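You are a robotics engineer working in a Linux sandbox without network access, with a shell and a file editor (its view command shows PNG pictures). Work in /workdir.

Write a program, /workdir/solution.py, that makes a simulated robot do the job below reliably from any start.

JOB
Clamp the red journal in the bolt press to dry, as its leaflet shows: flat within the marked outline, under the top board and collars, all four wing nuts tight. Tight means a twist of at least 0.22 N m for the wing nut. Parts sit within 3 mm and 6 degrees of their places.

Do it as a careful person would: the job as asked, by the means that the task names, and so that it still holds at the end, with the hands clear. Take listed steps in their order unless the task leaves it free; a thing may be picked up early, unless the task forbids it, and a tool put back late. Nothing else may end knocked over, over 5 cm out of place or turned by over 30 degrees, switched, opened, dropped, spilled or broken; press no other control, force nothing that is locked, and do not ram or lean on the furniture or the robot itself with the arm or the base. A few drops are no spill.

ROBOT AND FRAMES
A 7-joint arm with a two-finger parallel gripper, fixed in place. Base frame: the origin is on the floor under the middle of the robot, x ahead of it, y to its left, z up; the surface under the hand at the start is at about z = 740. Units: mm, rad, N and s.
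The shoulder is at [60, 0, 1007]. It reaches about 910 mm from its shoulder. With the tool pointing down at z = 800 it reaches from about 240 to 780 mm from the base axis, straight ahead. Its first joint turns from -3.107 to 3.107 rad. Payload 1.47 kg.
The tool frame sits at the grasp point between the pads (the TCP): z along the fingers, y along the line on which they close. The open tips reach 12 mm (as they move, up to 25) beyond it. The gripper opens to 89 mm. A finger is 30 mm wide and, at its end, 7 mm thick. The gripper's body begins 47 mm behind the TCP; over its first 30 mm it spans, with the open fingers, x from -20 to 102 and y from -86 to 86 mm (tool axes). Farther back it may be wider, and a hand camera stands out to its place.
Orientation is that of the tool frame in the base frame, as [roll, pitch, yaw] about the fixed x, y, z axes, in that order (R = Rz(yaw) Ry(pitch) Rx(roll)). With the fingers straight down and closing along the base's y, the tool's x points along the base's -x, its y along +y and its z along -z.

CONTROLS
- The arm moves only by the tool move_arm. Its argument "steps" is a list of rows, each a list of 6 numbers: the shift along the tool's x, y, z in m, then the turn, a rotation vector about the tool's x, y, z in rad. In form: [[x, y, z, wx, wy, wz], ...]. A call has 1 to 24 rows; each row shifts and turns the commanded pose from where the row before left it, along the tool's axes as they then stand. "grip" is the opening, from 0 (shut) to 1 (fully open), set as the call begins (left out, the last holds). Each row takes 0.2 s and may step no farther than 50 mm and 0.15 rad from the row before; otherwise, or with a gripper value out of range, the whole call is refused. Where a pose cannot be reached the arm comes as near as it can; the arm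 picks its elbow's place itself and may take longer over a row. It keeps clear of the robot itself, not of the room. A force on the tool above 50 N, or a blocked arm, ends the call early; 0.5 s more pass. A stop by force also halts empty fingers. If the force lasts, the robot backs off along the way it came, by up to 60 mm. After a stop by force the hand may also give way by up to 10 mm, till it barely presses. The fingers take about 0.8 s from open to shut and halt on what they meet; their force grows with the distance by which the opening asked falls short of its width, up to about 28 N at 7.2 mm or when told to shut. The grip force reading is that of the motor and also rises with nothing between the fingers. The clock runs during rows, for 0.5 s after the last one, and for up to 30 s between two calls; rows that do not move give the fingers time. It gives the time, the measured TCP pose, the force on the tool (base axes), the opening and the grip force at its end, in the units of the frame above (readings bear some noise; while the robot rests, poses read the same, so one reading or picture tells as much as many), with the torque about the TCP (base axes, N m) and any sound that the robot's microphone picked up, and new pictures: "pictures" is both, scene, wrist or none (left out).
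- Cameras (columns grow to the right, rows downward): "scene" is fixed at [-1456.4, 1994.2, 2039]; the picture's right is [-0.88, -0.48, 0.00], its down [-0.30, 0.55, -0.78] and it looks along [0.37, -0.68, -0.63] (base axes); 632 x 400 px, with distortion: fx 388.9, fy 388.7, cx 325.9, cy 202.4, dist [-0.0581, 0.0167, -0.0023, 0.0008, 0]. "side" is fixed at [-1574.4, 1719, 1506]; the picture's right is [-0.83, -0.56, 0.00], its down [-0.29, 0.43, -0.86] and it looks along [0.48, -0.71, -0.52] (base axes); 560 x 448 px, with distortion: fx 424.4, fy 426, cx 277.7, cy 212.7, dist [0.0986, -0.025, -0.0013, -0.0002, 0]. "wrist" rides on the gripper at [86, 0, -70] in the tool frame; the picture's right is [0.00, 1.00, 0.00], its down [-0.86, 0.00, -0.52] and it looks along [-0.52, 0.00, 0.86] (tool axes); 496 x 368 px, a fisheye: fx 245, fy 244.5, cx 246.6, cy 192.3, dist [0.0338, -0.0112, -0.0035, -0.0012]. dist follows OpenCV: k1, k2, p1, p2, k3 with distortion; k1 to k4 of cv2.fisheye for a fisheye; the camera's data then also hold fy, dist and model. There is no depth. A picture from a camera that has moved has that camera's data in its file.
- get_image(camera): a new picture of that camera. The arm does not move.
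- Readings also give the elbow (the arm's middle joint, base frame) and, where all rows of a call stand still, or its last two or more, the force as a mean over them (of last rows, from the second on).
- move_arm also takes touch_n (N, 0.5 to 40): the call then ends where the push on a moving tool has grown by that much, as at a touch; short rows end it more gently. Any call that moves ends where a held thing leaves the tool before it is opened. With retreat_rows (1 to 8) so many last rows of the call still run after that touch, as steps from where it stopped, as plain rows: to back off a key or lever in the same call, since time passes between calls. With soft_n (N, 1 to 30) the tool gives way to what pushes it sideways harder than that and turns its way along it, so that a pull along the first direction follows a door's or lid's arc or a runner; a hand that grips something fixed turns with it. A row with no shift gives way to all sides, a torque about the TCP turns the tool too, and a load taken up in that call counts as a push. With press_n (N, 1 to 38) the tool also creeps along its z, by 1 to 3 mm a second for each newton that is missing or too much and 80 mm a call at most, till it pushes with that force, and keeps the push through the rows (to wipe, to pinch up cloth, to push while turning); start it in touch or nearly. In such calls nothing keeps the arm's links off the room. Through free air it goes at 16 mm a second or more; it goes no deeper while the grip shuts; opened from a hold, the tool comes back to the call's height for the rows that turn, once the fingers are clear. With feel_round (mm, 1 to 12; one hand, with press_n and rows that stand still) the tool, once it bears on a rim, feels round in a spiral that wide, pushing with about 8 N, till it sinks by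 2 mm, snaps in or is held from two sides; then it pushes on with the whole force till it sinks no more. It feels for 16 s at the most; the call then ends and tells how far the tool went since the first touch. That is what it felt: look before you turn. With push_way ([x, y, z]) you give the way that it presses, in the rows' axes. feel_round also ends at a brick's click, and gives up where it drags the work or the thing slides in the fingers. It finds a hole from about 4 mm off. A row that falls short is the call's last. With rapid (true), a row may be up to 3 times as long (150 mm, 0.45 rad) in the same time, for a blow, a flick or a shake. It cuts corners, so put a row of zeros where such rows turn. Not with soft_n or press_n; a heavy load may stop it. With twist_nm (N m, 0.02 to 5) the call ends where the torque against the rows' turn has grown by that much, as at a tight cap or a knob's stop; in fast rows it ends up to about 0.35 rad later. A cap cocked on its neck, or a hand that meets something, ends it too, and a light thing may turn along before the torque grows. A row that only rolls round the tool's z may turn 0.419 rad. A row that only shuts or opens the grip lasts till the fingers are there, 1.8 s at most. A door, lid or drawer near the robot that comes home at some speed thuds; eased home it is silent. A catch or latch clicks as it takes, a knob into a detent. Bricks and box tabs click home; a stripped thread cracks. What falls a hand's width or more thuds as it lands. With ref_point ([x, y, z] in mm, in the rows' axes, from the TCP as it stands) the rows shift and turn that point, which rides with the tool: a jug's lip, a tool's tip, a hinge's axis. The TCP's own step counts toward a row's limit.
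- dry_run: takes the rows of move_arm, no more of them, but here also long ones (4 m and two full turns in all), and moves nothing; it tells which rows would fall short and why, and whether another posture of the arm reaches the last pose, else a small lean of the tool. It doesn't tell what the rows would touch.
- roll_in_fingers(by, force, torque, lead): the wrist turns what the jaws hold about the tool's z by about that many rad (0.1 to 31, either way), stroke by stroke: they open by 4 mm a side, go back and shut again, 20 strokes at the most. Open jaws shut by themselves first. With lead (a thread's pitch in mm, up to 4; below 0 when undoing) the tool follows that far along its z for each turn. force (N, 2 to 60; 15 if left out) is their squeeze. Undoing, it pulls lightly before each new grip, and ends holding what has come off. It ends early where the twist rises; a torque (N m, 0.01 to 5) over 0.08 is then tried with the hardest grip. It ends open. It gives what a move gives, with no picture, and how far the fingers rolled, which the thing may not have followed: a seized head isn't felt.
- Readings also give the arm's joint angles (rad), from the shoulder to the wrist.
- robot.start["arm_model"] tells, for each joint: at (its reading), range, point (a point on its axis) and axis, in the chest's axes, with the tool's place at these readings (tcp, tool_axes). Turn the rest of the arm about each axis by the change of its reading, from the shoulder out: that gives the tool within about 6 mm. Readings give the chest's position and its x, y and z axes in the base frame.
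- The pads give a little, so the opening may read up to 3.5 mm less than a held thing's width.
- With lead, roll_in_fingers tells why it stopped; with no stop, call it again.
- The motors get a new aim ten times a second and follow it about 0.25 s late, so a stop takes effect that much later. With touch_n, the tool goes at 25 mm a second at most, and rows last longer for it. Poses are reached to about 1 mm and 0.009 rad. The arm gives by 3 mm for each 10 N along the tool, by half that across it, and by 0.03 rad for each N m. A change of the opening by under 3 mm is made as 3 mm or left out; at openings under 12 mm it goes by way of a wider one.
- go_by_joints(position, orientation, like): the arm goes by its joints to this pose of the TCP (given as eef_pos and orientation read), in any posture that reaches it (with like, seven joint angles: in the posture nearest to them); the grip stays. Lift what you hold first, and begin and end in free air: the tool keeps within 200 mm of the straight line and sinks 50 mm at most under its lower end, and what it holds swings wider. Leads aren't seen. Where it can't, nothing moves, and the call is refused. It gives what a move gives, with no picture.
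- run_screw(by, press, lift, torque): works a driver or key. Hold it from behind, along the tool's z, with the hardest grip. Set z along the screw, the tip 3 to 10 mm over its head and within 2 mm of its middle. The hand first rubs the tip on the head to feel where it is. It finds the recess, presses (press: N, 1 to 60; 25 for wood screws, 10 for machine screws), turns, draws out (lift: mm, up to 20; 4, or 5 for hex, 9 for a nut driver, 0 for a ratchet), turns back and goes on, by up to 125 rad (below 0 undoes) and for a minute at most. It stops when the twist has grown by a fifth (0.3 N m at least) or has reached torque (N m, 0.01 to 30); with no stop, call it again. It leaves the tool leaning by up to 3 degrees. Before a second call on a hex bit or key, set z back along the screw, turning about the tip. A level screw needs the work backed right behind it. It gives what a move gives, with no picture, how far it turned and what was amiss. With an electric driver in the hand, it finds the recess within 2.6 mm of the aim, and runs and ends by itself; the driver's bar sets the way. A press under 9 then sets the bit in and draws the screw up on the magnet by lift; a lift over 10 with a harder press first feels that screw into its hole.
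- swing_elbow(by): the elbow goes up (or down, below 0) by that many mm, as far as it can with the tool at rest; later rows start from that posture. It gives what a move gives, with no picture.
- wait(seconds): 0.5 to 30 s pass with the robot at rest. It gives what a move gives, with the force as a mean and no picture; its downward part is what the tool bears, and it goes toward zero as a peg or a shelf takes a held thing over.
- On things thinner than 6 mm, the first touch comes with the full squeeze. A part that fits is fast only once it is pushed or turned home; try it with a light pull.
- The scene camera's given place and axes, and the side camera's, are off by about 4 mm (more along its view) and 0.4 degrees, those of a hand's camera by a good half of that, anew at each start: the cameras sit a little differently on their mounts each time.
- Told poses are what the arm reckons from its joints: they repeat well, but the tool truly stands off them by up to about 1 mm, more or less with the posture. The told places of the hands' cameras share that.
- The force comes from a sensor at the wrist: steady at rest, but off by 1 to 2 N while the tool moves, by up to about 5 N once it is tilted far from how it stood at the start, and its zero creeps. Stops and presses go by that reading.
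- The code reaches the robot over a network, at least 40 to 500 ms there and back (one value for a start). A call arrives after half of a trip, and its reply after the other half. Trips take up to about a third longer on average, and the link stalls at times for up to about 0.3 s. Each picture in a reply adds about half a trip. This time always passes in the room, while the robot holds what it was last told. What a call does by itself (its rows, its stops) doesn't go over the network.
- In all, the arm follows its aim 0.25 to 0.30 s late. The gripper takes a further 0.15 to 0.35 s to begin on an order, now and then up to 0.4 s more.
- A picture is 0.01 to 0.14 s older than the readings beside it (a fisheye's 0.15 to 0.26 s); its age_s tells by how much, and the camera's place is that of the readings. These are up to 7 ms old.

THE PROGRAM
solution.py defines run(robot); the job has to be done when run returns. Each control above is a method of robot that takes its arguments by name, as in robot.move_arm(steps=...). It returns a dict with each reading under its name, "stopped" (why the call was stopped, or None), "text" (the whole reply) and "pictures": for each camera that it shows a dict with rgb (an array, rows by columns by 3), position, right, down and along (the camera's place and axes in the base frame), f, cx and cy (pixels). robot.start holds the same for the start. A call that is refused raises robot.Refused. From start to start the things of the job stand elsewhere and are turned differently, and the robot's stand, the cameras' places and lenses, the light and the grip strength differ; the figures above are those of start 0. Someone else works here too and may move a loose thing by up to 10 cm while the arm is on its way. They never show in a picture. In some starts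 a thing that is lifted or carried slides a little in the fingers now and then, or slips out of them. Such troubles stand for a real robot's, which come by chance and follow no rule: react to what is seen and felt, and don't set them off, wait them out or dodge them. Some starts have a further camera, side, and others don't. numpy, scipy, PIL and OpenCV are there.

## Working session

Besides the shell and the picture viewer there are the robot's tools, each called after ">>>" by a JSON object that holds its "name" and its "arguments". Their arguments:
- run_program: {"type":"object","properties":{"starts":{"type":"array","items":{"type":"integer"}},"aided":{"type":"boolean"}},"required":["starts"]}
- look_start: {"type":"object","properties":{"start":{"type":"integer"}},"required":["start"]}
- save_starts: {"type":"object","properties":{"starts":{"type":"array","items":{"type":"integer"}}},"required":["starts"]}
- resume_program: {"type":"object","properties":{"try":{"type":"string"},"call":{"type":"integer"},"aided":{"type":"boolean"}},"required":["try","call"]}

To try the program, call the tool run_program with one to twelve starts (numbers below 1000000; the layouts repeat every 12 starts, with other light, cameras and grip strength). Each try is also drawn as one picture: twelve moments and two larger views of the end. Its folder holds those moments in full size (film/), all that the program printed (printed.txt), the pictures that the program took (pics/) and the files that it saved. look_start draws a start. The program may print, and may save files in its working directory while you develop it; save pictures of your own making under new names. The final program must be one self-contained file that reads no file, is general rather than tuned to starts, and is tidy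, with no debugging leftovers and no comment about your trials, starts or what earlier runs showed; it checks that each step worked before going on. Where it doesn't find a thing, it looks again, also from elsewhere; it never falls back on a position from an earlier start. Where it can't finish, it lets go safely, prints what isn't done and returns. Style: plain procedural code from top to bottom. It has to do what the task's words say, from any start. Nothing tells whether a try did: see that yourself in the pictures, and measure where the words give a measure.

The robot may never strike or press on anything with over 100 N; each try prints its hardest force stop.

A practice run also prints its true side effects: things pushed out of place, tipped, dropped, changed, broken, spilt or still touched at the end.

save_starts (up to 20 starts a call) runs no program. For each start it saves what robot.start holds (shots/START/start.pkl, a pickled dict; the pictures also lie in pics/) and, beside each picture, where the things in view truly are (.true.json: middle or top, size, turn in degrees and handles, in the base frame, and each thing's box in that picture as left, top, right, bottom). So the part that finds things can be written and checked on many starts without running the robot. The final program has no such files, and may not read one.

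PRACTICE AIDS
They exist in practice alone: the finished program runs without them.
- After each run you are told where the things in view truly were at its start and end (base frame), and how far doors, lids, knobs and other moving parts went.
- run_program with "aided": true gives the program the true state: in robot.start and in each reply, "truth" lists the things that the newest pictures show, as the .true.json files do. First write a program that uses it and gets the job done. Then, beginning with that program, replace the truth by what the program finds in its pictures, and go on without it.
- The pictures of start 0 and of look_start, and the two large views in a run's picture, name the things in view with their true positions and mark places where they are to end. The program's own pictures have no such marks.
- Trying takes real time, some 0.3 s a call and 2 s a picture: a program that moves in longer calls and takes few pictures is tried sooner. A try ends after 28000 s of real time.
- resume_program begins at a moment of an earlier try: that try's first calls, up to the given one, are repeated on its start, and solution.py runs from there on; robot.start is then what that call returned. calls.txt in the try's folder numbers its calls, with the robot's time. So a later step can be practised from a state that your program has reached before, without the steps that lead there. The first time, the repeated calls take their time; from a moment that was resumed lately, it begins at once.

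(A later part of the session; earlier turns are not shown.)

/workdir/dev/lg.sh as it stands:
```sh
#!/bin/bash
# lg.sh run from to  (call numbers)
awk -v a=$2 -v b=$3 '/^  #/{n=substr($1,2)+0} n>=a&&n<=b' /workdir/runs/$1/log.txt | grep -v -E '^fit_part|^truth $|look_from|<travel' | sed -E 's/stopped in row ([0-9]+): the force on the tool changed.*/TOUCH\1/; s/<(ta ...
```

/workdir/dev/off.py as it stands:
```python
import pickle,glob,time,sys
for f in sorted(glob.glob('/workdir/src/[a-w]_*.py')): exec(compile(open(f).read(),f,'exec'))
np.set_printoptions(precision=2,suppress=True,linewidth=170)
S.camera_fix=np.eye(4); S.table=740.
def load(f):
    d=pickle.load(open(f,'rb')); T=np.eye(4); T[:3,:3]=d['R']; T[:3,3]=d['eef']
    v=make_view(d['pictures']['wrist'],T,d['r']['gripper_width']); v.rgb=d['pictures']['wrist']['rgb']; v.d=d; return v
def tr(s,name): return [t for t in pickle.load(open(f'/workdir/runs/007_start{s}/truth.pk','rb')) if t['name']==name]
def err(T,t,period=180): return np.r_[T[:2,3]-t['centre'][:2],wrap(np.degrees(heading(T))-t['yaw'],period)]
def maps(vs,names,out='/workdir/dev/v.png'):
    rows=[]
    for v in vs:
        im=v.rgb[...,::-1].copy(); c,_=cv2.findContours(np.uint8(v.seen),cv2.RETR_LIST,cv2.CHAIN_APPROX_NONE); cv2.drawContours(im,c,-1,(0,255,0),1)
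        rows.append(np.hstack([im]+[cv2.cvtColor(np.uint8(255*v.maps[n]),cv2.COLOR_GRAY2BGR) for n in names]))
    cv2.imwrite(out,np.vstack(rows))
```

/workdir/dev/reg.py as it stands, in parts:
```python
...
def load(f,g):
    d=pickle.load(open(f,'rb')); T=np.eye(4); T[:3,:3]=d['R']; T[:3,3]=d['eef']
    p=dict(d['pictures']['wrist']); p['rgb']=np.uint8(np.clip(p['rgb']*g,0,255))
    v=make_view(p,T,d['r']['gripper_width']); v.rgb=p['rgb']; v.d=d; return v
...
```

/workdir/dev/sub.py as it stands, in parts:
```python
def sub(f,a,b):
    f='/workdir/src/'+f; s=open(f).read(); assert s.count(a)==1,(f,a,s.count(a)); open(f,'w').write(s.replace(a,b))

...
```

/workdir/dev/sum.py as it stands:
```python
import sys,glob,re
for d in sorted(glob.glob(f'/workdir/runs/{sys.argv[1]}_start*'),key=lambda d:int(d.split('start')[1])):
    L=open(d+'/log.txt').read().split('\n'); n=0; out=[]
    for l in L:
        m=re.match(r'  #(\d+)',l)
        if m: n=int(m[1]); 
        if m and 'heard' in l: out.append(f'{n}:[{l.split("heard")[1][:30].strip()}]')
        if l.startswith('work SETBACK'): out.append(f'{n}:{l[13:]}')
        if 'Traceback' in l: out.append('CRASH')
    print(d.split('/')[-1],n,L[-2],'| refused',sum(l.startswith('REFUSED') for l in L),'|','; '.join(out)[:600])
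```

```bash
cd /workdir && dev/lg.sh 026_start163 868 900 210 | grep -v -E 'survey' | head -50; ls runs/026_start166/v08* runs/026_start166/v09[0-3]*; cat dev/vw.py
```

```text
nuts {0: (58.5, 79, [0.0, 0.0]), 1: (58.5, 62, [0.0, 0.0]), 2: (58.2, 79, [0.0, 0.0])}
truth press [623.0, -171.0, 790.0] -161 t0 | journal [623.0, -171.0, 786.0] -161 t0 | board [624.0, -171.0, 820.0] -161 t0 | collar [519.0, -156.0, 820.0] 166 t180 | collar [550.0, -247.0, 820.0] 17 t0 | nut [6
plan_part  -> <649.4 -258.4 768.7 y-69.8 z-0.99> o43 fetch w27
plan_part  -> <649.4 -258.4 768.7 y-69.8 z-0.99> o43 fetch w27
  #869 1432.1 open_to<hover_over n1 (grip=0.48) [582.9, -220.3, 899.3] y-22.8 F[-0.3, 0.0, 0.4] Tz0.03 w43.2/0  
  #873 1437.6 look<look<hover_over n1  [649.6, -257.6, 823.3] y-69.7 F[-0.2, -0.1, 0.5] Tz0.02 w43.2/0  
nuts {0: (58.5, 79, [0.0, 0.0]), 1: (58.5, 62, [0.0, 0.0]), 2: (58.2, 79, [0.0, 0.0])}
truth press [623.0, -171.0, 790.0] -161 t0 | journal [623.0, -171.0, 786.0] -161 t0 | board [624.0, -171.0, 820.0] -161 t0 | collar [728.0, -185.0, 820.0] -136 t0 | collar [550.0, -247.0, 820.0] 17 t0 | nut [72
plan_part  -> <653.1 -260.4 768.6 y-74.2 z-0.99> o44 fetch w28
  #874 1439.3 settle_at<pick_up n3  [653.4, -260.6, 798.9] y-74.4 F[-0.3, -0.3, 0.4] Tz0.03 w43.2/0  
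  #875 1441.6 feel_to<pick_up n8 (touch_n=4) [653.2, -260.8, 767.9] y-74.4 F[-0.3, -0.2, 0.6] Tz0.01 w43.2/0  
  #876 1443.3 feel_to<pick_up n7 (touch_n=3) [653.6, -260.9, 765.1] y-74.3 F[-0.7, 0.3, 0.8] Tz0.02 w43.2/0  TOUCH5
  #877 1444.6 feel_to<pick_up n5 (touch_n=3) [652.9, -260.7, 765.3] y-73.9 F[-0.4, -0.3, 1.2] Tz0.02 w43.2/0  TOUCH3
  #878 1445.7 settle_at<pick_up n2  [653.3, -260.7, 766.8] y-74.4 F[-0.6, -0.2, 0.7] Tz0.01 w43.2/0  
  #879 1447.9 shut<pick_up n1 (grip=0.00) [653.3, -260.6, 767.0] y-74.4 F[0.2, -2.1, 0.2] Tz0.02 w15.9/28  
  #880 1449.5 move_to<pick_up n4  [653.8, -260.7, 812.2] y-74.4 F[-0.6, -0.3, 0.1] Tz0.01 w15.9/28  
  #884 1459.2 feel_to<set_down<put_aside n9 (touch_n=4) [517.9, -382.6, 796.1] y-140.7 F[-0.2, 0.2, 0.2] Tz0.04 w15.9/28  
  #885 1464.8 feel_to<set_down<put_aside n24 (touch_n=3) [518.2, -382.9, 769.1] y-141.0 F[-0.2, 0.2, 0.5] Tz0.04 w15.9/28  TOUCH24
  #886 1465.9 feel_to<set_down<put_aside n2 (touch_n=3) [518.2, -383.0, 769.1] y-140.6 F[-1.2, 0.3, 3.0] Tz0.05 w15.9/28  
put_aside SETBACK nothing bears the nut
start_nut SETBACK nothing bears the nut
work SETBACK nothing bears the nut
  #887 1466.8 shut<free_hand n1 (grip=0.00) [518.2, -383.0, 769.1] y-140.6 F[-1.2, 0.3, 3.0] Tz0.07 w15.9/28  
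  #888 1469.0 feel_to<free_hand n8 (touch_n=6) [518.3, -382.5, 798.2] y-140.5 F[-0.2, 0.3, 0.0] Tz0.04 w15.9/28  
  #890 1472.9 feel_to<set_down<put_aside n9 (touch_n=4) [518.6, -383.3, 797.4] y-140.8 F[0.2, 0.1, 0.6] Tz0.02 w15.9/28  
  #891 1478.4 feel_to<set_down<put_aside n24 (touch_n=3) [519.6, -383.6, 769.7] y-140.5 F[-0.4, 0.5, 0.2] Tz0.07 w15.9/28  
  #892 1479.3 feel_to<set_down<put_aside n1 (touch_n=3) [519.3, -383.6, 769.1] y-140.6 F[0.3, 0.0, 2.0] Tz0.07 w15.9/28  
put_aside SETBACK nothing bears the nut
free_hand SETBACK nothing bears the nut
  #893 1480.1 shut<free_hand n1 (grip=0.00) [519.2, -383.6, 769.1] y-140.6 F[-0.6, 0.6, 3.5] Tz0.05 w15.9/28  
  #894 1482.4 feel_to<free_hand n8 (touch_n=6) [518.6, -383.3, 798.4] y-140.5 F[-0.3, 0.7, 0.4] Tz0.07 w15.9/28  
  #896 1486.0 feel_to<set_down<put_aside n8 (touch_n=4) [518.7, -382.4, 798.4] y-140.9 F[-0.3, 0.4, 0.6] Tz0.06 w15.9/28  
  #897 1491.4 feel_to<set_down<put_aside n24 (touch_n=3) [518.4, -383.0, 769.6] y-140.6 F[-0.3, 0.3, 0.3] Tz0.05 w15.9/29  
  #898 1492.5 feel_to<set_down<put_aside n2 (touch_n=3) [518.2, -382.7, 769.1] y-140.7 F[-0.9, 1.0, 3.1] Tz0.04 w15.9/28  
put_aside SETBACK nothing bears the nut
free_hand SETBACK nothing bears the nut
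  #899 1493.4 shut<free_hand n1 (grip=0.00) [518.2, -382.7, 769.1] y-140.7 F[-1.1, 1.0, 2.9] Tz0.06 w15.9/27  
  #900 1495.7 feel_to<free_hand n8 (touch_n=6) [518.1, -383.0, 798.5] y-140.6 F[0.0, 0.4, 0.6] Tz0.05 w15.9/28  
runs/026_start166/v0818_hover_over.pkl
runs/026_start166/v0843_hover_over.pkl
runs/026_start166/v0859_survey.pkl
runs/026_start166/v0861_survey.pkl
runs/026_start166/v0863_survey.pkl
runs/026_start166/v0866_survey.pkl
runs/026_start166/v0868_survey.pkl
runs/026_start166/v0870_survey.pkl
runs/026_start166/v0873_measure_press.pkl
runs/026_start166/v0877_measure_press.pkl
runs/026_start166/v0882_look_closely.pkl
runs/026_start166/v0894_look_closely.pkl
runs/026_start166/v0898_survey.pkl
runs/026_start166/v0900_survey.pkl
runs/026_start166/v0902_survey.pkl
runs/026_start166/v0905_survey.pkl
runs/026_start166/v0908_survey.pkl
runs/026_start166/v0910_survey.pkl
runs/026_start166/v0913_measure_press.pkl
runs/026_start166/v0917_measure_press.pkl
runs/026_start166/v0920_look_closely.pkl
runs/026_start166/v0933_look_closely.pkl
runs/026_start166/v0937_survey.pkl
runs/026_start166/v0939_survey.pkl
import sys,cv2,numpy as np
# vw.py out scale cols files...
out,sc,cols=sys.argv[1],float(sys.argv[2]),int(sys.argv[3])
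ims=[]
for f in sys.argv[4:]:
    im=cv2.imread(f); im=cv2.resize(im,None,fx=sc,fy=sc,interpolation=cv2.INTER_CUBIC if sc>1 else cv2.INTER_AREA)
    cv2.putText(im,f.split('/')[-1][:-4],(5,15),0,0.5,(0,255,0),1); ims.append(im)
H=max(i.shape[0] for i in ims);W=max(i.shape[1] for i in ims)
ims=[cv2.copyMakeBorder(i,0,H-i.shape[0],0,W-i.shape[1],0) for i in ims]
while len(ims)%cols: ims.append(np.zeros_like(ims[0]))
cv2.imwrite(out,np.vstack([np.hstack(ims[i:i+cols]) for i in range(0,len(ims),cols)]))
```

```bash
cd /workdir && cat dev/pk.py; cat dev/rs.py; cat dev/t41.py; python3 - <<'E'
import pickle,cv2,numpy as np
ims=[]
for n in ('v0882_look_closely','v0894_look_closely','v0920_look_closely','v0933_look_closely'):
    d=pickle.load(open(f'runs/026_start166/{n}.pkl','rb'))
    ims.append(d['pictures']['wrist']['rgb'][...,::-1])
cv2.imwrite('dev/v.png',np.vstack([np.hstack(ims[:2]),np.hstack(ims[2:])]))
E
```

```text
import pickle,glob,cv2,sys,os
R=sys.argv[1]
for f in sorted(glob.glob(R+'/*.pkl')):
    d=pickle.load(open(f,'rb'))
    if 'pictures' in d: cv2.imwrite(f[:-4]+'.png',d['pictures']['wrist']['rgb'][:,:,::-1])
exec(open('/workdir/dev/off.py').read())
def restore(run, upto=10**9):
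    """rebuild S from the last survey before call upto"""
    s=int(run.split('start')[1])%12
    st=pickle.load(open(f'/workdir/shots/{s}/start.pkl','rb')); learn_arm(st); S.joints=np.array(st['joint angles'])
    S.lens=np.array([86,0,-70.])
    fs=[f for f in sorted(glob.glob(f'/workdir/runs/{run}/v*.pkl')) if int(f.split('/')[-1][1:5])<=upto]
    sv=[f for f in fs if 'survey' in f][-6:]; d=pickle.load(open(fs[-1],'rb'))
    S.camera_fix,S.press,S.table,S.collars,S.board_on,S.nuts=d['fix'],d['press'],d['table'],d['collars'],d['board_on'],d.get('nuts',{})
    S.journal_in=S.board_on; S.held=None; S.opening=0
    views=[load(f) for f in sv]
    S.clutter=map_clutter(views)
    r=[t for t in d['truth'] or [] if t['name']=='book rest'] or tr(s,'book rest'); S.rest=level(*r[0]['centre'][:2],748,np.radians(r[0]['yaw']+90))
    paint(S.clutter, apply(S.rest, box((190, 110, 0))), 0); paint(S.clutter, apply(S.press, box((260, 170, 0))), 0)
    S.loose=[]; S.loose=find_parts(views); map_obstacles(); return views
def showmap(out='/tmp/a.png'):
    im=cv2.applyColorMap(np.uint8(np.clip((S.heights-S.table)*2,0,255)),cv2.COLORMAP_VIRIDIS)[::-1,::-1]
    return np.ascontiguousarray(im)
exec(open('/workdir/dev/rs.py').read())
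for run,upto in (('020_start126',1071),('020_start129',1139),('020_start128',827),('020_start131',992),('025_start155',775),('025_start149',640),('025_start151',480),('025_start146',550),('024_start138',350),('024_start133',450)):
    t=time.process_time(); restore(run,upto)
    S.tool=forward(S.arm.home)[0]; S.joints=S.arm.home.copy(); S.held=None; S.opening=0
    print(run,upto,'restore %.1f'%(time.process_time()-t),'press',S.press[:3,3],np.degrees(heading(S.press)))
    for p in S.loose:
        t=time.process_time()
        r=plan_part(p)
        if r: o=f'{r.purpose} w{r.width} o{r.opening} tilt {np.arccos(-r.tool[2,2]):.2f} skew {np.degrees(wrap(heading(r.tool)-heading(p.pose),np.pi)):.0f} q{r.joints}'
        else:
            try: tool,q,way=plan_drag(p); o=f'drag {tool[:3,3]} y{np.degrees(heading(tool)):.0f} z{tool[2,2]:.2f} way {way} q{q}'
            except Setback as e: o=str(e)
        if not r or r.purpose=='fetch': print('  ',p.kind,p.pose[:3,3],'inpress',apply(inverse(S.press),middle_of(p)),'z%.2f'%p.pose[2,2],o,'cpu %.1f'%(time.process_time()-t))
```

View /workdir/dev/v.png

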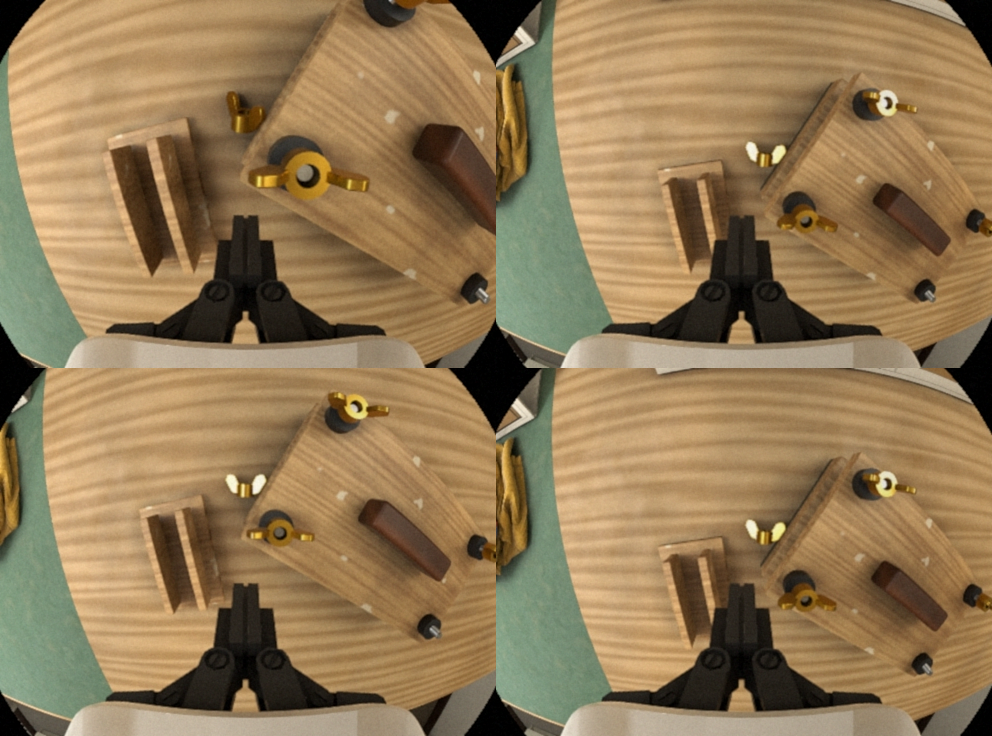

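```bash
cd /workdir && dev/lg.sh 026_start167 717 1310 230 | grep -E 'plan_part|SETBACK|shut<|put_aside ->|put_aside  ->|stand_up  ->|find_parts|drag_clear |thud|truth.*nut' | grep -v -E '^(start_nut|work) SETBACK' | sed -E 's/truth.*\| (nut \[[0-9., -]+7[0-9.]+\] [-0-9]+ t[0-9]+).*/T \1/' | grep -v '^truth' | cut -c1-150 | uniq | head -120
```

```text
T nut [665.0, -8.0, 748.0] -118 t90
find_parts  -> (nut<673.8 -14.5 747.8 y-118.3 z0.00>, nut<698.9 -269.5 747.7 y-68.6 z0.00>)
plan_part  -> <681.5 -276.4 765.8 y21.4 z-1.00> o57 fetch w41
T nut [689.0, -272.0, 748.0] -63 t90
plan_part  -> <681.4 -275.1 765.8 y26.9 z-1.00> o57 fetch w41
  #750 1424.5 shut<pick_up n1 (grip=0.00) [681.3, -275.5, 765.4] y27.0 F[-1.6, -0.4, 2.0] Tz0.0 w39.9/28  
put_aside  -> nut<482.8 -410.6 748.1 y-12.4 z0.00>
plan_part  -> <478.0 -432.1 765.8 y-102.4 z-1.00> o57 stand up w41
plan_part  -> <476.6 -431.1 765.8 y-101.4 z-1.00> o57 stand up w41
  #772 1468.3 shut<pick_up n1 (grip=0.34) [476.0, -431.8, 764.8] y-101.6 F[-0.8, -0.6, -0.5] Tz0.01 w39.9/25  
stand_up  -> nut<491.3 -170.5 813.3 y74.4 z1.00>
plan_part  -> <491.3 -170.5 853.6 y-105.6 z-1.00> o22 mount w4
plan_part  -> <474.0 -172.8 853.6 y-22.2 z-1.00> o22 mount w4
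plan_part  -> <474.3 -172.7 853.6 y-21.3 z-1.00> o22 mount w4
  #796 1514.8 shut<pick_up n1 (grip=0.00) [474.1, -172.7, 853.6] y-20.9 F[-0.8, -0.7, -0.3] Tz0.01 w4.0/26  
plan_part  -> <654.4 -4.1 765.8 y151.8 z-1.00> o49 stand up w41
T nut [665.0, -8.0, 748.0] -118 t90
plan_part  -> <653.7 -3.4 765.8 y151.2 z-1.00> o57 stand up w41
  #829 1575.6 shut<pick_up n1 (grip=0.34) [654.0, -3.0, 764.7] y151.1 F[-1.1, -0.5, -0.3] Tz0.01 w39.9/24  
stand_up SETBACK the nut slipped in the fingers
  #835 1585.6 shut<free_hand n1 (grip=0.00) [583.7, -189.1, 902.0] y75.8 F[-0.9, -1.4, 0.5] Tz0.14 w0.0/22  
T nut [646.0, -228.0, 748.0] -11 t90
find_parts  -> (nut<643.6 -240.1 747.7 y168.2 z0.00>)
plan_part  -> <657.0 -231.8 768.7 y-11.8 z-0.99> o38 fetch w22
T nut [646.0, -228.0, 748.0] -11 t90
plan_part  -> <655.1 -230.8 767.0 y-10.0 z-1.00> o38 fetch w22
  #870 1649.8 shut<pick_up n1 (grip=0.00) [655.3, -231.2, 765.5] y-10.4 F[-1.0, -1.0, -0.4] Tz0.01 w16.8/28  
put_aside  -> nut<472.6 -412.5 747.5 y45.0 z-0.00>
plan_part  -> <488.1 -428.0 765.8 y-45.0 z-1.00> o57 stand up w41
plan_part  -> <487.1 -433.8 765.8 y-75.9 z-1.00> o57 stand up w41
plan_part  -> <486.8 -433.8 765.8 y-75.0 z-1.00> o57 stand up w41
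  #896 1698.7 shut<pick_up n1 (grip=0.34) [487.8, -435.0, 768.1] y-74.9 F[0.1, -0.9, 3.2] Tz-0.01 w30.0/1  
  #897 1699.8 shut<pick_up n1  [487.8, -434.9, 768.0] y-74.9 F[0.2, -1.0, 2.8] Tz-0.01 w30.0/1  
  #898 1700.9 shut<pick_up n1  [487.8, -434.9, 767.9] y-74.9 F[0.5, -1.1, 2.7] Tz-0.01 w30.0/1  
  #899 1702.0 shut<pick_up n1  [487.8, -434.9, 767.9] y-74.9 F[0.1, -1.0, 2.6] Tz0.0 w30.0/1  
find_parts  -> (nut<471.4 -425.2 753.1 y10.3 z-0.52>)
plan_part  -> <474.9 -444.4 765.8 y-79.7 z-1.00> o57 stand up w41
plan_part  -> <475.1 -444.6 765.8 y-81.0 z-1.00> o57 stand up w41
  #934 1762.7 shut<pick_up n1 (grip=0.34) [475.2, -444.5, 764.4] y-80.8 F[-0.8, -1.1, 0.3] Tz0.0 w40.7/28  
put_aside  -> nut<472.8 -413.1 747.7 y45.1 z0.13>
stand_up  -> nut<472.8 -413.1 747.7 y45.1 z0.13>
plan_part  -> <488.3 -428.5 765.8 y-44.9 z-1.00> o57 stand up w41
plan_part  -> <484.4 -430.3 765.8 y-44.8 z-1.00> o57 stand up w41
  #955 1802.8 shut<pick_up n1 (grip=0.34) [484.4, -430.5, 764.2] y-44.9 F[-1.0, -1.3, 1.0] Tz0.01 w39.9/25  
stand_up  -> nut<491.1 -170.3 813.3 y106.0 z1.00>
plan_part  -> <491.1 -170.3 853.6 y-74.0 z-1.00> o22 mount w4
find_parts  -> (nut<431.6 -129.1 747.8 y-19.2 z0.00>)
plan_part  -> <418.6 -136.1 767.0 y-19.2 z-1.00> o38 fetch w22
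T nut [429.0, -139.0, 748.0] 156 t90
plan_part  -> <419.3 -134.9 767.0 y-25.1 z-1.00> o38 fetch w22
  #1012 1899.7 shut<pick_up n1 (grip=0.00) [419.3, -135.1, 765.7] y-24.8 F[-1.0, -1.3, 0.1] Tz0.0 w17.2/28  
put_aside  -> nut<352.3 -214.0 747.4 y53.6 z0.01>
plan_part  -> <362.7 -221.7 765.8 y-36.4 z-1.00> o57 fetch w41
plan_part  -> <368.7 -232.6 765.8 y-65.8 z-1.00> o57 stand up w41
plan_part  -> <368.6 -232.8 765.8 y-66.0 z-1.00> o57 stand up w41
  #1037 1947.0 shut<pick_up n1 (grip=0.34) [368.3, -232.5, 764.2] y-66.2 F[-1.2, -0.7, 0.7] Tz0.01 w39.9/25  
stand_up SETBACK the nut slipped in the fingers
  #1042 1954.3 shut<free_hand n1 (grip=0.00) [381.1, -267.3, 926.8] y-62.1 F[-1.0, -1.0, -0.1] Tz0.04 w0.0/23  
find_parts  -> (nut<455.3 -204.8 747.8 y-164.7 z0.00>)
plan_part  -> None
plan_part  -> <445.9 -192.8 768.6 y-175.5 z-0.99> o43 fetch w27
plan_part  -> None
plan_part  -> <446.4 -193.0 768.6 y-175.3 z-0.99> o43 fetch w27
plan_part  -> None
plan_part  -> <446.1 -193.0 768.6 y-175.7 z-0.99> o43 fetch w27
plan_part  -> None
  #1101 2078.8 feel_to<drag_clear n24 (touch_n=3) [436.4, -198.7, 782.2] y-0.1 F[-1.3, -1.2, 0.3] Tz0.04 w0.0/15  
  #1102 2080.5 feel_to<drag_clear n8 (touch_n=3) [435.9, -198.6, 778.9] y-0.1 F[-0.9, -1.2, 0.2] Tz0.04 w0.0/15  TOUCH4
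  #1103 2081.8 feel_to<drag_clear n7 (touch_n=3) [436.1, -198.8, 778.7] y-0.1 F[-1.0, -1.2, 0.2] Tz0.04 w0.0/15  TOUCH2
  #1105 2088.2 move_to<drag_clear n2  [387.5, -198.3, 819.0] y0.0 F[-1.0, -1.1, 0.1] Tz0.04 w0.0/15  
  #1106 2090.1 open_to<look_closely<drag_clear n1 (grip=0.00) [386.3, -199.7, 818.9] y0.0 F[-1.0, -1.1, 0.2] Tz0.03 w0.0/15  
drag_clear (nut<438.9 -199.5 739.3 y-32.6 z1.00>) -> None
plan_part  -> <427.4 -199.8 768.6 y1.1 z-0.99> o43 fetch w27
T nut [445.0, -192.0, 748.0] -163 t90
plan_part  -> <432.9 -194.3 768.8 y170.8 z-0.99> o33 fetch w17
T nut [445.0, -192.0, 748.0] -163 t90
plan_part  -> <432.8 -197.4 768.7 y-164.0 z-0.99> o38 fetch w22
plan_part  -> <432.7 -197.2 768.7 y-163.4 z-0.99> o38 fetch w22
  #1133 2139.0 shut<pick_up n1 (grip=0.00) [432.6, -197.2, 768.0] y-163.7 F[-1.1, -1.1, -0.1] Tz0.03 w16.8/28  
put_aside  -> nut<352.6 -214.3 747.0 y53.5 z0.00>
plan_part  -> <363.1 -222.0 765.8 y-36.5 z-1.00> o57 fetch w41
plan_part  -> <363.3 -228.0 765.8 y-3.0 z-1.00> o57 fetch w41
plan_part  -> <363.4 -227.7 765.8 y-3.5 z-1.00> o57 fetch w41
  #1158 2189.2 shut<pick_up n1 (grip=0.00) [363.7, -227.6, 764.6] y-3.5 F[-1.1, -1.1, -0.4] Tz0.0 w39.9/28  
put_aside  -> nut<352.2 -214.6 747.8 y53.8 z-0.00>
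plan_part  -> <362.6 -222.3 765.8 y-36.2 z-1.00> o57 fetch w41
plan_part  -> <362.1 -223.6 765.8 y-36.5 z-1.00> o57 fetch w41
  #1177 2222.8 shut<pick_up n1 (grip=0.00) [361.7, -223.2, 764.4] y-36.6 F[-0.8, -1.1, -0.2] Tz0.01 w39.9/29  
put_aside  -> nut<351.4 -214.1 747.9 y53.8 z0.00>
find_parts  -> (nut<350.4 -214.8 747.8 y52.1 z0.00>)
plan_part  -> <364.6 -225.8 765.8 y-37.9 z-1.00> o57 fetch w41
plan_part  -> <364.7 -225.6 765.8 y-37.6 z-1.00> o57 fetch w41
  #1219 2298.2 shut<pick_up n1 (grip=0.00) [364.8, -226.3, 764.6] y-37.9 F[-0.9, -1.0, -0.3] Tz0.02 w39.9/28  
put_aside  -> nut<352.4 -253.1 747.7 y49.1 z0.00>
plan_part  -> <369.0 -267.5 765.8 y-40.9 z-1.00> o57 stand up w41
plan_part  -> <367.7 -268.8 765.8 y-43.0 z-1.00> o57 stand up w41
  #1236 2327.9 shut<pick_up n1 (grip=0.34) [367.9, -269.6, 765.4] y-42.6 F[-0.4, -0.9, 1.3] Tz0.01 w39.9/25  
  #1238 2331.2 shut<free_hand n1 (grip=0.00) [367.3, -269.3, 809.9] y-42.6 F[-1.1, -1.0, -0.5] Tz0.01 w0.0/22  
find_parts  -> (nut<351.0 -265.0 753.1 y18.7 z-0.52>)
plan_part  -> <357.3 -283.4 765.8 y-71.3 z-1.00> o57 stand up w41
plan_part  -> <358.0 -284.4 765.8 y-71.1 z-1.00> o57 stand up w41
  #1276 2394.9 shut<pick_up n1 (grip=0.34) [357.9, -283.9, 764.3] y-71.2 F[-0.9, -1.7, -0.1] Tz0.02 w40.7/27  
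put_aside  -> nut<354.2 -372.9 747.7 y38.0 z0.13>
stand_up  -> nut<354.2 -372.9 747.7 y38.0 z0.13>
plan_part  -> <367.6 -390.2 765.8 y-52.0 z-1.00> o57 stand up w41
plan_part  -> <367.7 -388.2 765.8 y-53.7 z-1.00> o57 stand up w41
  #1297 2434.8 shut<pick_up n1 (grip=0.34) [367.9, -388.9, 764.3] y-54.0 F[-1.2, -1.2, 0.2] Tz0.01 w40.3/25  
stand_up SETBACK the nut slipped in the fingers
  #1303 2444.4 shut<free_hand n1 (grip=0.00) [444.0, -402.5, 900.5] y-26.5 F[-0.6, -2.0, 0.1] Tz0.17 w0.0/22  
```

```bash
cd /workdir && cat dev/slips.py; ls runs | sed 's/_start.*//' | uniq -c | tr '\n' ' '; echo; grep -l -E 'journal slipped|board slipped|shifted too far' runs/*/log.txt runs/*/printed.txt | sed 's#runs/##' | tr '\n' ' '; echo; cat runs/*/printed.txt | grep -i 'setback' | grep -v TEST | sort | uniq -c | sort -rn | head -40
```

```text
import sys,glob,re
for d in sorted(glob.glob(f'/workdir/runs/{sys.argv[1]}_start*')):
    L=open(d+'/log.txt').read().split('\n')
    for i,l in enumerate(L):
        if l.startswith('work SETBACK') and 'slipped' in l:
            calls=[x for x in L[:i] if x.startswith('  #')]
            j=max(k for k,x in enumerate(calls) if ' shut<' in x)
            plan=[x for x in L[:i] if x.startswith('plan_')][-1]
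            f=lambda x:re.sub(r' n\d+ .*?\[',' [',re.sub(r'^  #(\d+) ([\d.]+) (\w+)<?(\w*)<?(\w*)',r'\1 \3<\4',x)).split(' F[')[0]+' '+re.search(r'w[\d.]+/\d+',x)[0]
            print(d[-7:],l[17:24],plan.split('z')[1][:22],'|',f(calls[j]),'|',len(calls)-1-j,f(calls[-1]))
      1 002       1 003       1 004       1 005       1 006      12 007       1 008       1 009       1 010       1 011       2 012       1 013       1 014       1 015      12 016       6 017       6 018       1 019      12 020       6 024      12 025       8 026 
017_start0/log.txt 025_start155/log.txt 017_start0/printed.txt 025_start155/printed.txt 
    130 Setback: no clear way to reach it.
     45 Setback: the nut isn't where it was.
     40 Setback: the fingers didn't close on the nut.
     39 Setback: no clear way to grasp the nut.
     24 Setback: no collar is to be seen.
     22 Setback: the nut slipped in the fingers.
     21 Setback: no clear way to grasp the collar.
     19 Setback: no nut is to be seen.
     17 Setback: the nut slipped out of the fingers.
      9 Setback: the fingers didn't close on the collar.
      8 Setback: the press isn't where it was.
      8 Setback: the collar isn't where it was.
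      7 Setback: the top board isn't to be seen.
      6 Setback: the collar slipped out of the fingers.
      6 Setback: the arm finds no way there.
      6 Setback: no way there.
      5 Setback: the collar slipped in the fingers.
      5 Setback: the collar didn't go over its bolt.
      4 Setback: the fingers met something on their way down to the collar.
      4 Setback: the arm met something.
      4 Setback: nothing bears the nut.
      3 Setback: the fingers didn't close on the board.
      3 Setback: a collar is missing.
      3 <run_path>.Setback: too many setbacks
      3     raise Setback('too many setbacks')
      2 Setback: the nut didn't take the thread.
      2 Setback: the fingers met something on their way down to the nut.
      2 Setback: the fingers didn't come down on the collar.
      2 Setback: the bolt isn't as it was.
      2 Setback: no clear way there.
      1 Setback: the nut won't stand upright.
      1 Setback: the journal won't stay within the outline.
      1 Setback: the journal slipped in the fingers.
      1 Setback: the fingers didn't come down on the nut.
      1 Setback: the collar doesn't stay in one place.
      1 Setback: the bolt isn't where it was.
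      1 Setback: the board has shifted too far in the fingers.
```

```bash
cd /workdir && for r in 007 016 017 018 020 024 025 026; do python3 dev/slips.py $r 2>/dev/null | cut -c1-220; done | head -70
```

```text
_start0 collar  -1.00> o40 mount cpu0. | 180 shut<pick_up [478.9, 299.6, 767.5] y35.6 w22.3/28 | 3 183 swing_to<travel [519.3, 163.1, 936.6] y19.3 w0.0/20
_start0 nut sli -1.00> o57 stand up cp | 294 shut<pick_up [695.0, 122.7, 765.4] y115.6 w40.7/28 | 1 295 move_to<pick_up [694.5, 122.9, 810.3] y115.6 w0.0/15
start11 collar  -1.00> o40 mount cpu0. | 182 shut<pick_up [376.4, 3.3, 767.2] y22.9 w24.1/28 | 3 185 swing_to<travel [489.6, -32.2, 954.8] y21.4 w0.0/23
_start5 collar  -1.00> o40 mount cpu0. | 255 shut<pick_up [721.7, -145.8, 769.0] y77.5 w24.2/28 | 3 258 swing_to<travel [633.0, -209.6, 954.1] y68.0 w0.0/23
_start5 nut sli -1.00> o38 fetch cpu0. | 329 shut<pick_up [603.9, 128.4, 768.3] y101.8 w21.8/28 | 3 332 swing_to<travel [601.1, 138.3, 938.2] y90.4 w0.0/22
_start5 nut sli -1.00> o57 stand up cp | 601 shut<pick_up [614.1, 222.3, 767.2] y10.3 w40.2/28 | 3 604 swing_to<travel [505.5, -118.7, 944.8] y41.7 w26.5/1
_start6 nut sli -1.00> o57 stand up cp | 381 shut<pick_up [492.2, -189.2, 764.4] y-48.1 w39.9/25 | 6 388 feel_to<set_down [517.4, 37.6, 840.0] y-21.1 w18.6/0
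_start0 nut sli -1.00> o57 fetch cpu0. | 582 shut<pick_up [692.0, 221.6, 764.8] y-44.6 w40.7/28 | 1 583 move_to<pick_up [692.4, 222.1, 809.3] y-44.6 w0.0/15
_start1 nut sli -1.00> o57 stand up cp | 499 shut<pick_up [569.3, 307.5, 764.4] y54.7 w40.0/28 | 7 507 feel_to<set_down [544.8, -29.3, 841.8] y0.8 w26.9/2
_start2 nut sli -1.00> o57 stand up cp | 530 shut<pick_up [656.0, 141.2, 764.8] y2.4 w39.9/27 | 6 536 feel_to<set_down [512.3, -145.4, 837.0] y-74.0 w28.9/0
_start5 nut sli -1.00> o22 mount cpu0. | 289 shut<pick_up [510.8, -135.4, 855.5] y102.1 w3.9/26 | 2 291 move_to<travel [510.1, -136.0, 951.5] y102.2 w0.0/23
_start5 nut sli -1.00> o57 stand up cp | 461 shut<pick_up [716.3, 192.1, 766.8] y-64.7 w41.0/28 | 1 462 move_to<pick_up [716.1, 192.5, 809.5] y-64.7 w0.0/18
_start5 nut sli -1.00> o57 stand up cp | 629 shut<pick_up [710.4, 179.5, 766.9] y-80.7 w40.2/28 | 1 630 move_to<pick_up [710.0, 179.3, 811.9] y-80.7 w26.9/2
_start5 nut sli -1.00> o57 stand up cp | 664 shut<pick_up [712.1, 171.9, 766.7] y-98.3 w40.2/28 | 1 665 move_to<pick_up [711.9, 171.5, 811.1] y-98.3 w28.5/0
_start5 nut sli -1.00> o57 stand up cp | 700 shut<pick_up [705.4, 158.4, 767.4] y-86.5 w40.2/28 | 2 702 move_to<travel [705.2, 158.8, 931.0] y-86.5 w0.0/22
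start11 collar  -1.00> o40 mount cpu0. | 128 shut<pick_up [399.1, -165.8, 766.4] y-25.9 w23.5/28 | 3 131 go_by_joints<swing_to<genexpr> [467.0, -201.7, 949.3] y-26.5 w0.0/23
start11 nut sli -1.00> o22 mount cpu0. | 384 shut<pick_up [493.1, -173.9, 853.5] y-69.9 w4.1/26 | 3 387 go_by_joints<swing_to<genexpr> [493.3, -88.6, 949.3] y61.8 w0.0/23
start11 nut sli -1.00> o57 stand up cp | 439 shut<pick_up [369.6, -229.7, 764.3] y-38.1 w40.9/28 | 4 445 go_by_joints<swing_to [397.6, -88.2, 910.2] y29.0 w0.0/20
start11 nut sli -1.00> o57 stand up cp | 479 shut<pick_up [338.1, -141.4, 764.9] y106.0 w40.0/28 | 6 485 feel_to<set_down [485.8, -175.7, 837.2] y20.0 w26.7/1
tart121 nut sli -1.00> o22 mount cpu0. | 336 shut<pick_up [551.0, -26.6, 853.5] y71.4 w4.2/26 | 2 338 move_to<travel [550.4, -26.6, 949.9] y71.4 w0.0/13
tart121 nut sli -1.00> o57 stand up cp | 575 shut<pick_up [410.2, -142.6, 764.8] y-21.4 w39.9/28 | 4 580 go_by_joints<swing_to [502.8, -192.2, 904.3] y-9.2 w19.4/2
tart124 collar  -1.00> o40 mount cpu0. | 230 shut<pick_up [356.4, 37.8, 767.1] y29.9 w24.9/22 | 8 238 slip_over_bolts<mount [359.1, -83.2, 863.2] y13.4 w12.0/22
tart132 nut sli -1.00> o57 stand up cp | 320 shut<pick_up [669.5, 136.0, 764.3] y116.9 w40.0/22 | 3 323 go_by_joints<swing_to<genexpr> [602.1, 48.1, 890.7] y109.2 w30.4/0
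tart132 nut sli -1.00> o57 stand up cp | 383 shut<pick_up [523.5, 167.0, 764.1] y-157.8 w40.8/26 | 1 384 move_to<pick_up [522.7, 167.3, 809.0] y-157.8 w29.5/0
tart132 nut sli -1.00> o57 stand up cp | 536 shut<pick_up [494.6, 305.4, 764.1] y34.8 w40.0/23 | 2 538 move_to<travel [494.3, 304.9, 939.9] y34.8 w29.5/0
tart132 nut sli -1.00> o22 mount cpu0. | 800 shut<pick_up [541.7, 175.4, 779.4] y-76.8 w4.0/24 | 1 801 move_to<pick_up [542.0, 175.4, 824.8] y-76.8 w0.0/21
tart133 collar  -1.00> o40 mount cpu0. | 214 shut<pick_up [709.5, 87.2, 766.5] y-14.6 w23.2/25 | 2 216 move_to<travel [710.5, 87.0, 937.6] y-14.6 w13.2/0
tart133 collar  -0.96> o40 fetch cpu0. | 287 shut<pick_up [783.9, 237.3, 769.6] y-4.6 w22.4/24 | 2 289 move_to<travel [783.2, 237.9, 939.7] y-4.6 w12.4/0
tart133 nut sli -1.00> o22 mount cpu0. | 611 shut<pick_up [550.3, -25.4, 853.1] y51.8 w4.0/25 | 1 612 move_to<pick_up [549.5, -25.2, 898.8] y51.8 w0.0/14
tart133 nut sli -1.00> o22 mount cpu0. | 767 shut<pick_up [547.2, -29.2, 853.4] y-69.4 w4.0/25 | 1 768 move_to<pick_up [548.2, -29.6, 898.9] y-69.4 w0.0/22
tart138 nut sli -1.00> o22 mount cpu0. | 554 shut<pick_up [528.4, 27.0, 853.6] y-71.1 w4.0/26 | 2 556 move_to<travel [528.8, 27.5, 949.3] y-71.1 w0.0/22
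tart141 collar  -1.00> o40 mount cpu0. | 201 shut<pick_up [749.7, 75.0, 767.9] y-150.9 w24.0/28 | 2 203 move_to<travel [749.9, 73.7, 889.5] y-150.9 w12.4/0
tart148 nut sli -1.00> o57 stand up cp | 369 shut<pick_up [557.1, -309.8, 764.8] y-89.5 w39.9/25 | 6 376 go_by_joints<swing_to [482.4, -222.0, 881.2] y1.5 w29.6/0
tart151 collar  -1.00> o40 mount cpu0. | 150 shut<pick_up [729.3, -5.1, 766.9] y-68.3 w24.0/28 | 2 152 move_to<travel [729.1, -5.4, 938.3] y-68.3 w12.7/0
tart151 nut sli -0.85> o38 fetch cpu0. | 696 shut<pick_up [821.6, 84.5, 771.0] y-38.7 w17.5/28 | 3 699 go_by_joints<swing_to<genexpr> [640.2, 138.3, 946.5] y91.8 w12.0/18
tart154 nut sli -1.00> o57 stand up cp | 582 shut<pick_up [489.6, 175.9, 765.4] y-29.0 w40.0/26 | 6 589 go_by_joints<swing_to [467.1, -122.2, 936.8] y-35.6 w29.5/0
tart155 journal -1.00> o50  cpu0.0 | 47 shut<pick_up [548.9, 6.1, 859.6] y1.0 w23.9/25 | 1 48 move_to<pick_up [549.6, 6.1, 904.1] y1.0 w12.7/0
tart155 nut sli -1.00> o57 stand up cp | 275 shut<pick_up [710.6, -12.6, 764.3] y152.1 w40.9/25 | 2 277 move_to<travel [710.6, -11.2, 932.1] y152.1 w29.6/0
tart155 nut sli -1.00> o57 stand up cp | 659 shut<pick_up [719.2, 157.0, 763.9] y-133.9 w40.9/25 | 1 660 move_to<pick_up [719.9, 156.8, 808.6] y-133.9 w29.6/0
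tart160 nut sli -1.00> o57 fetch w41 c | 436 shut<pick_up [456.8, -169.7, 839.9] y-66.3 w40.7/27 | 4 440 move_to<travel [524.0, -302.7, 819.4] y-32.7 w0.0/15
tart160 nut sli -1.00> o57 stand up w4 | 836 shut<pick_up [732.5, 149.6, 765.1] y168.7 w40.7/27 | 1 837 move_to<pick_up [732.4, 149.6, 810.4] y168.7 w29.6/0
tart167 nut sli -1.00> o57 stand up w4 | 319 shut<pick_up [664.3, -10.5, 764.5] y152.2 w39.9/24 | 1 320 move_to<pick_up [663.8, -10.7, 808.8] y152.2 w30.0/0
tart167 nut sli -1.00> o57 stand up w4 | 584 shut<pick_up [488.9, -427.3, 764.1] y-44.6 w39.9/25 | 2 586 move_to<travel [488.9, -427.5, 890.3] y-44.6 w29.6/0
tart167 nut sli -1.00> o57 stand up w4 | 829 shut<pick_up [654.0, -3.0, 764.7] y151.1 w39.9/24 | 4 834 go_by_joints<swing_to [583.0, -190.8, 902.0] y75.6 w30.0/0
tart167 nut sli -1.00> o57 stand up w4 | 1037 shut<pick_up [368.3, -232.5, 764.2] y-66.2 w39.9/25 | 3 1041 go_by_joints<swing_to [380.5, -267.0, 925.7] y-62.1 w29.6/0
tart167 nut sli -1.00> o57 stand up w4 | 1236 shut<pick_up [367.9, -269.6, 765.4] y-42.6 w39.9/25 | 1 1237 move_to<pick_up [367.4, -269.3, 810.0] y-42.6 w29.6/0
tart167 nut sli -1.00> o57 stand up w4 | 1297 shut<pick_up [367.9, -388.9, 764.3] y-54.0 w40.3/25 | 4 1302 go_by_joints<swing_to [443.9, -402.4, 900.3] y-26.5 w29.6/0
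```

```bash
cd /workdir && python3 dev/sum.py 025 | cut -c1-260; grep -n -B12 -A6 'journal slipped' runs/025_start155/log.txt | cut -c1-200 | head -40
```

```text
025_start144 1003 END 1953.1 | refused 2 | 
025_start145 1053 END 1941.9 | refused 6 | 
025_start146 1041 END 2282.1 | refused 2 | 555:the fingers didn't close on the nut; 575:[: thud]; 584:the nut isn't where it was
025_start147 1012 END 1857.7 | refused 3 | 
025_start148 1016 END 1910.4 | refused 2 | 376:the nut slipped in the fingers
025_start149 1082 END 1762.2 | refused 2 | 619:the fingers didn't close on the nut; 656:the fingers didn't close on the nut; 697:the nut isn't where it was; 738:the fingers didn't close on the nut; 780:the fingers didn't close on the nut; 831:the fingers didn'
025_start150 983 END 2102.7 | refused 10 | 89:the fingers didn't close on the board; 145:the arm finds no way there
025_start151 1147 END 2294.8 | refused 1 | 152:[: thud]; 152:the collar slipped in the fingers; 488:the fingers didn't close on the nut; 619:the fingers didn't close on the nut; 660:the nut isn't where it was; 699:the nut slipped in the fingers
025_start152 1043 END 2090.6 | refused 2 | 
025_start153 1061 END 2260.6 | refused 0 | 
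025_start154 1048 END 1988.7 | refused 4 | 589:[: thud]; 589:the nut slipped in the fingers
025_start155 1088 END 1831.1 | refused 17 | 48:the journal slipped in the fingers; 139:the arm finds no way there; 277:the nut slipped in the fingers; 660:the nut slipped in the fingers; 715:the nut isn't where it was; 753:the nut isn't where it was; 793:the n
92-  #40 79.4 move_to<travel<hover_over n6  [555.7, 10.8, 929.6] y1.8 F[0.0, 0.1, 0.1] Tz0.01 w50.0/0  
93-  #41 80.3 look<look<hover_over n1  [556.0, 10.3, 929.5] y1.7 F[-0.1, 0.2, 0.1] Tz0.01 w50.0/0  
94-truth journal [550.0, 7.0, 801.0] -179 t90
95-locate  -> (<549.9 5.8 748.0 y0.9 z1.00>, 1.15) cpu0.1
96-plan_journal  -> <549.9 5.8 859.6 y0.9 z-1.00> o50  cpu0.0
97-  #42 81.7 settle_at<pick_up<lay_journal n3  [549.8, 5.3, 889.5] y1.0 F[0.2, 0.4, 0.2] Tz0.0 w50.0/0  
98-  #43 82.8 settle_at<pick_up<lay_journal n2  [550.2, 6.4, 889.6] y1.0 F[0.2, 0.4, -0.2] Tz0.01 w50.0/0  
99-  #44 85.1 feel_to<pick_up<lay_journal n8 (touch_n=4) [550.2, 5.0, 859.7] y1.0 F[-0.2, 0.1, 0.5] Tz0.02 w50.0/0  
100-  #45 86.1 settle_at<pick_up<lay_journal n2  [550.2, 6.0, 859.7] y0.5 F[-0.3, 0.3, -0.2] Tz0.01 w50.0/0  
101-  #46 87.2 settle_at<pick_up<lay_journal n2  [549.0, 6.1, 859.6] y1.1 F[0.0, -0.1, 0.1] Tz0.0 w50.0/0  
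102-  #47 88.7 shut<pick_up<lay_journal n1 (grip=0.15) [548.9, 6.1, 859.6] y1.0 F[-0.7, -0.2, 1.1] Tz-0.01 w23.9/25  
103-  #48 90.0 move_to<pick_up<lay_journal n4  [549.6, 6.1, 904.1] y1.0 F[0.0, -0.2, -0.2] Tz-0.01 w12.7/0  stopped in row 4: the held thing left the tool; the commanded pose is now t
104:work SETBACK the journal slipped in the fingers
105-  #49 91.2 shut<free_hand n1 (grip=0.00) [549.5, 6.1, 903.9] y1.0 F[0.1, 0.0, -0.1] Tz0.0 w0.0/21  
106-  #50 92.3 move_to<free_hand n2  [549.6, 6.1, 948.9] y1.0 F[-0.1, 0.2, -0.6] Tz0.0 w0.0/20  
107-free_hand () -> None cpu0.0
108-  #51 93.2 open_to<survey<take_stock n1 (grip=0.00) [549.9, 6.1, 949.0] y1.0 F[-0.2, 0.1, -0.1] Tz0.0 w0.0/20  
109-  #52 95.1 go_by_joints<swing_to<<genexpr> n0  [378.1, 108.6, 1035.6] y-0.1 F[0.2, 0.3, 0.5] Tz0.0 w0.0/20 q[ 0.39 -0.73  0.01  2.55 -0.13  1.04  0.45] 
110-  #53 96.0 look<look<look_from n1  [378.0, 108.5, 1035.6] y-0.1 F[0.1, 0.2, 0.0] Tz0.0 w0.0/20  
```

```bash
cd /workdir && rm -rf src_old3 && cp -r src src_old3 && python3 - <<'E'
exec(open('/workdir/dev/sub.py').read())
f='src/g_hand.py'
import inspect
print(open('/workdir/dev/sub.py').read())
E
cat dev/off.py
```

```text
def sub(f,a,b):
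    f='/workdir/src/'+f; s=open(f).read(); assert s.count(a)==1,(f,a,s.count(a)); open(f,'w').write(s.replace(a,b))

def between(f,a,b,new):
    f='/workdir/src/'+f; s=open(f).read(); i=s.index(a); j=s.index(b,i) if b else len(s); open(f,'w').write(s[:i]+new+s[j:])

import pickle,glob,time,sys
for f in sorted(glob.glob('/workdir/src/[a-w]_*.py')): exec(compile(open(f).read(),f,'exec'))
np.set_printoptions(precision=2,suppress=True,linewidth=170)
S.camera_fix=np.eye(4); S.table=740.
def load(f):
    d=pickle.load(open(f,'rb')); T=np.eye(4); T[:3,:3]=d['R']; T[:3,3]=d['eef']
    v=make_view(d['pictures']['wrist'],T,d['r']['gripper_width']); v.rgb=d['pictures']['wrist']['rgb']; v.d=d; return v
def tr(s,name): return [t for t in pickle.load(open(f'/workdir/runs/007_start{s}/truth.pk','rb')) if t['name']==name]
def err(T,t,period=180): return np.r_[T[:2,3]-t['centre'][:2],wrap(np.degrees(heading(T))-t['yaw'],period)]
def maps(vs,names,out='/workdir/dev/v.png'):
    rows=[]
    for v in vs:
        im=v.rgb[...,::-1].copy(); c,_=cv2.findContours(np.uint8(v.seen),cv2.RETR_LIST,cv2.CHAIN_APPROX_NONE); cv2.drawContours(im,c,-1,(0,255,0),1)
        rows.append(np.hstack([im]+[cv2.cvtColor(np.uint8(255*v.maps[n]),cv2.COLOR_GRAY2BGR) for n in names]))
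    cv2.imwrite(out,np.vstack(rows))
```

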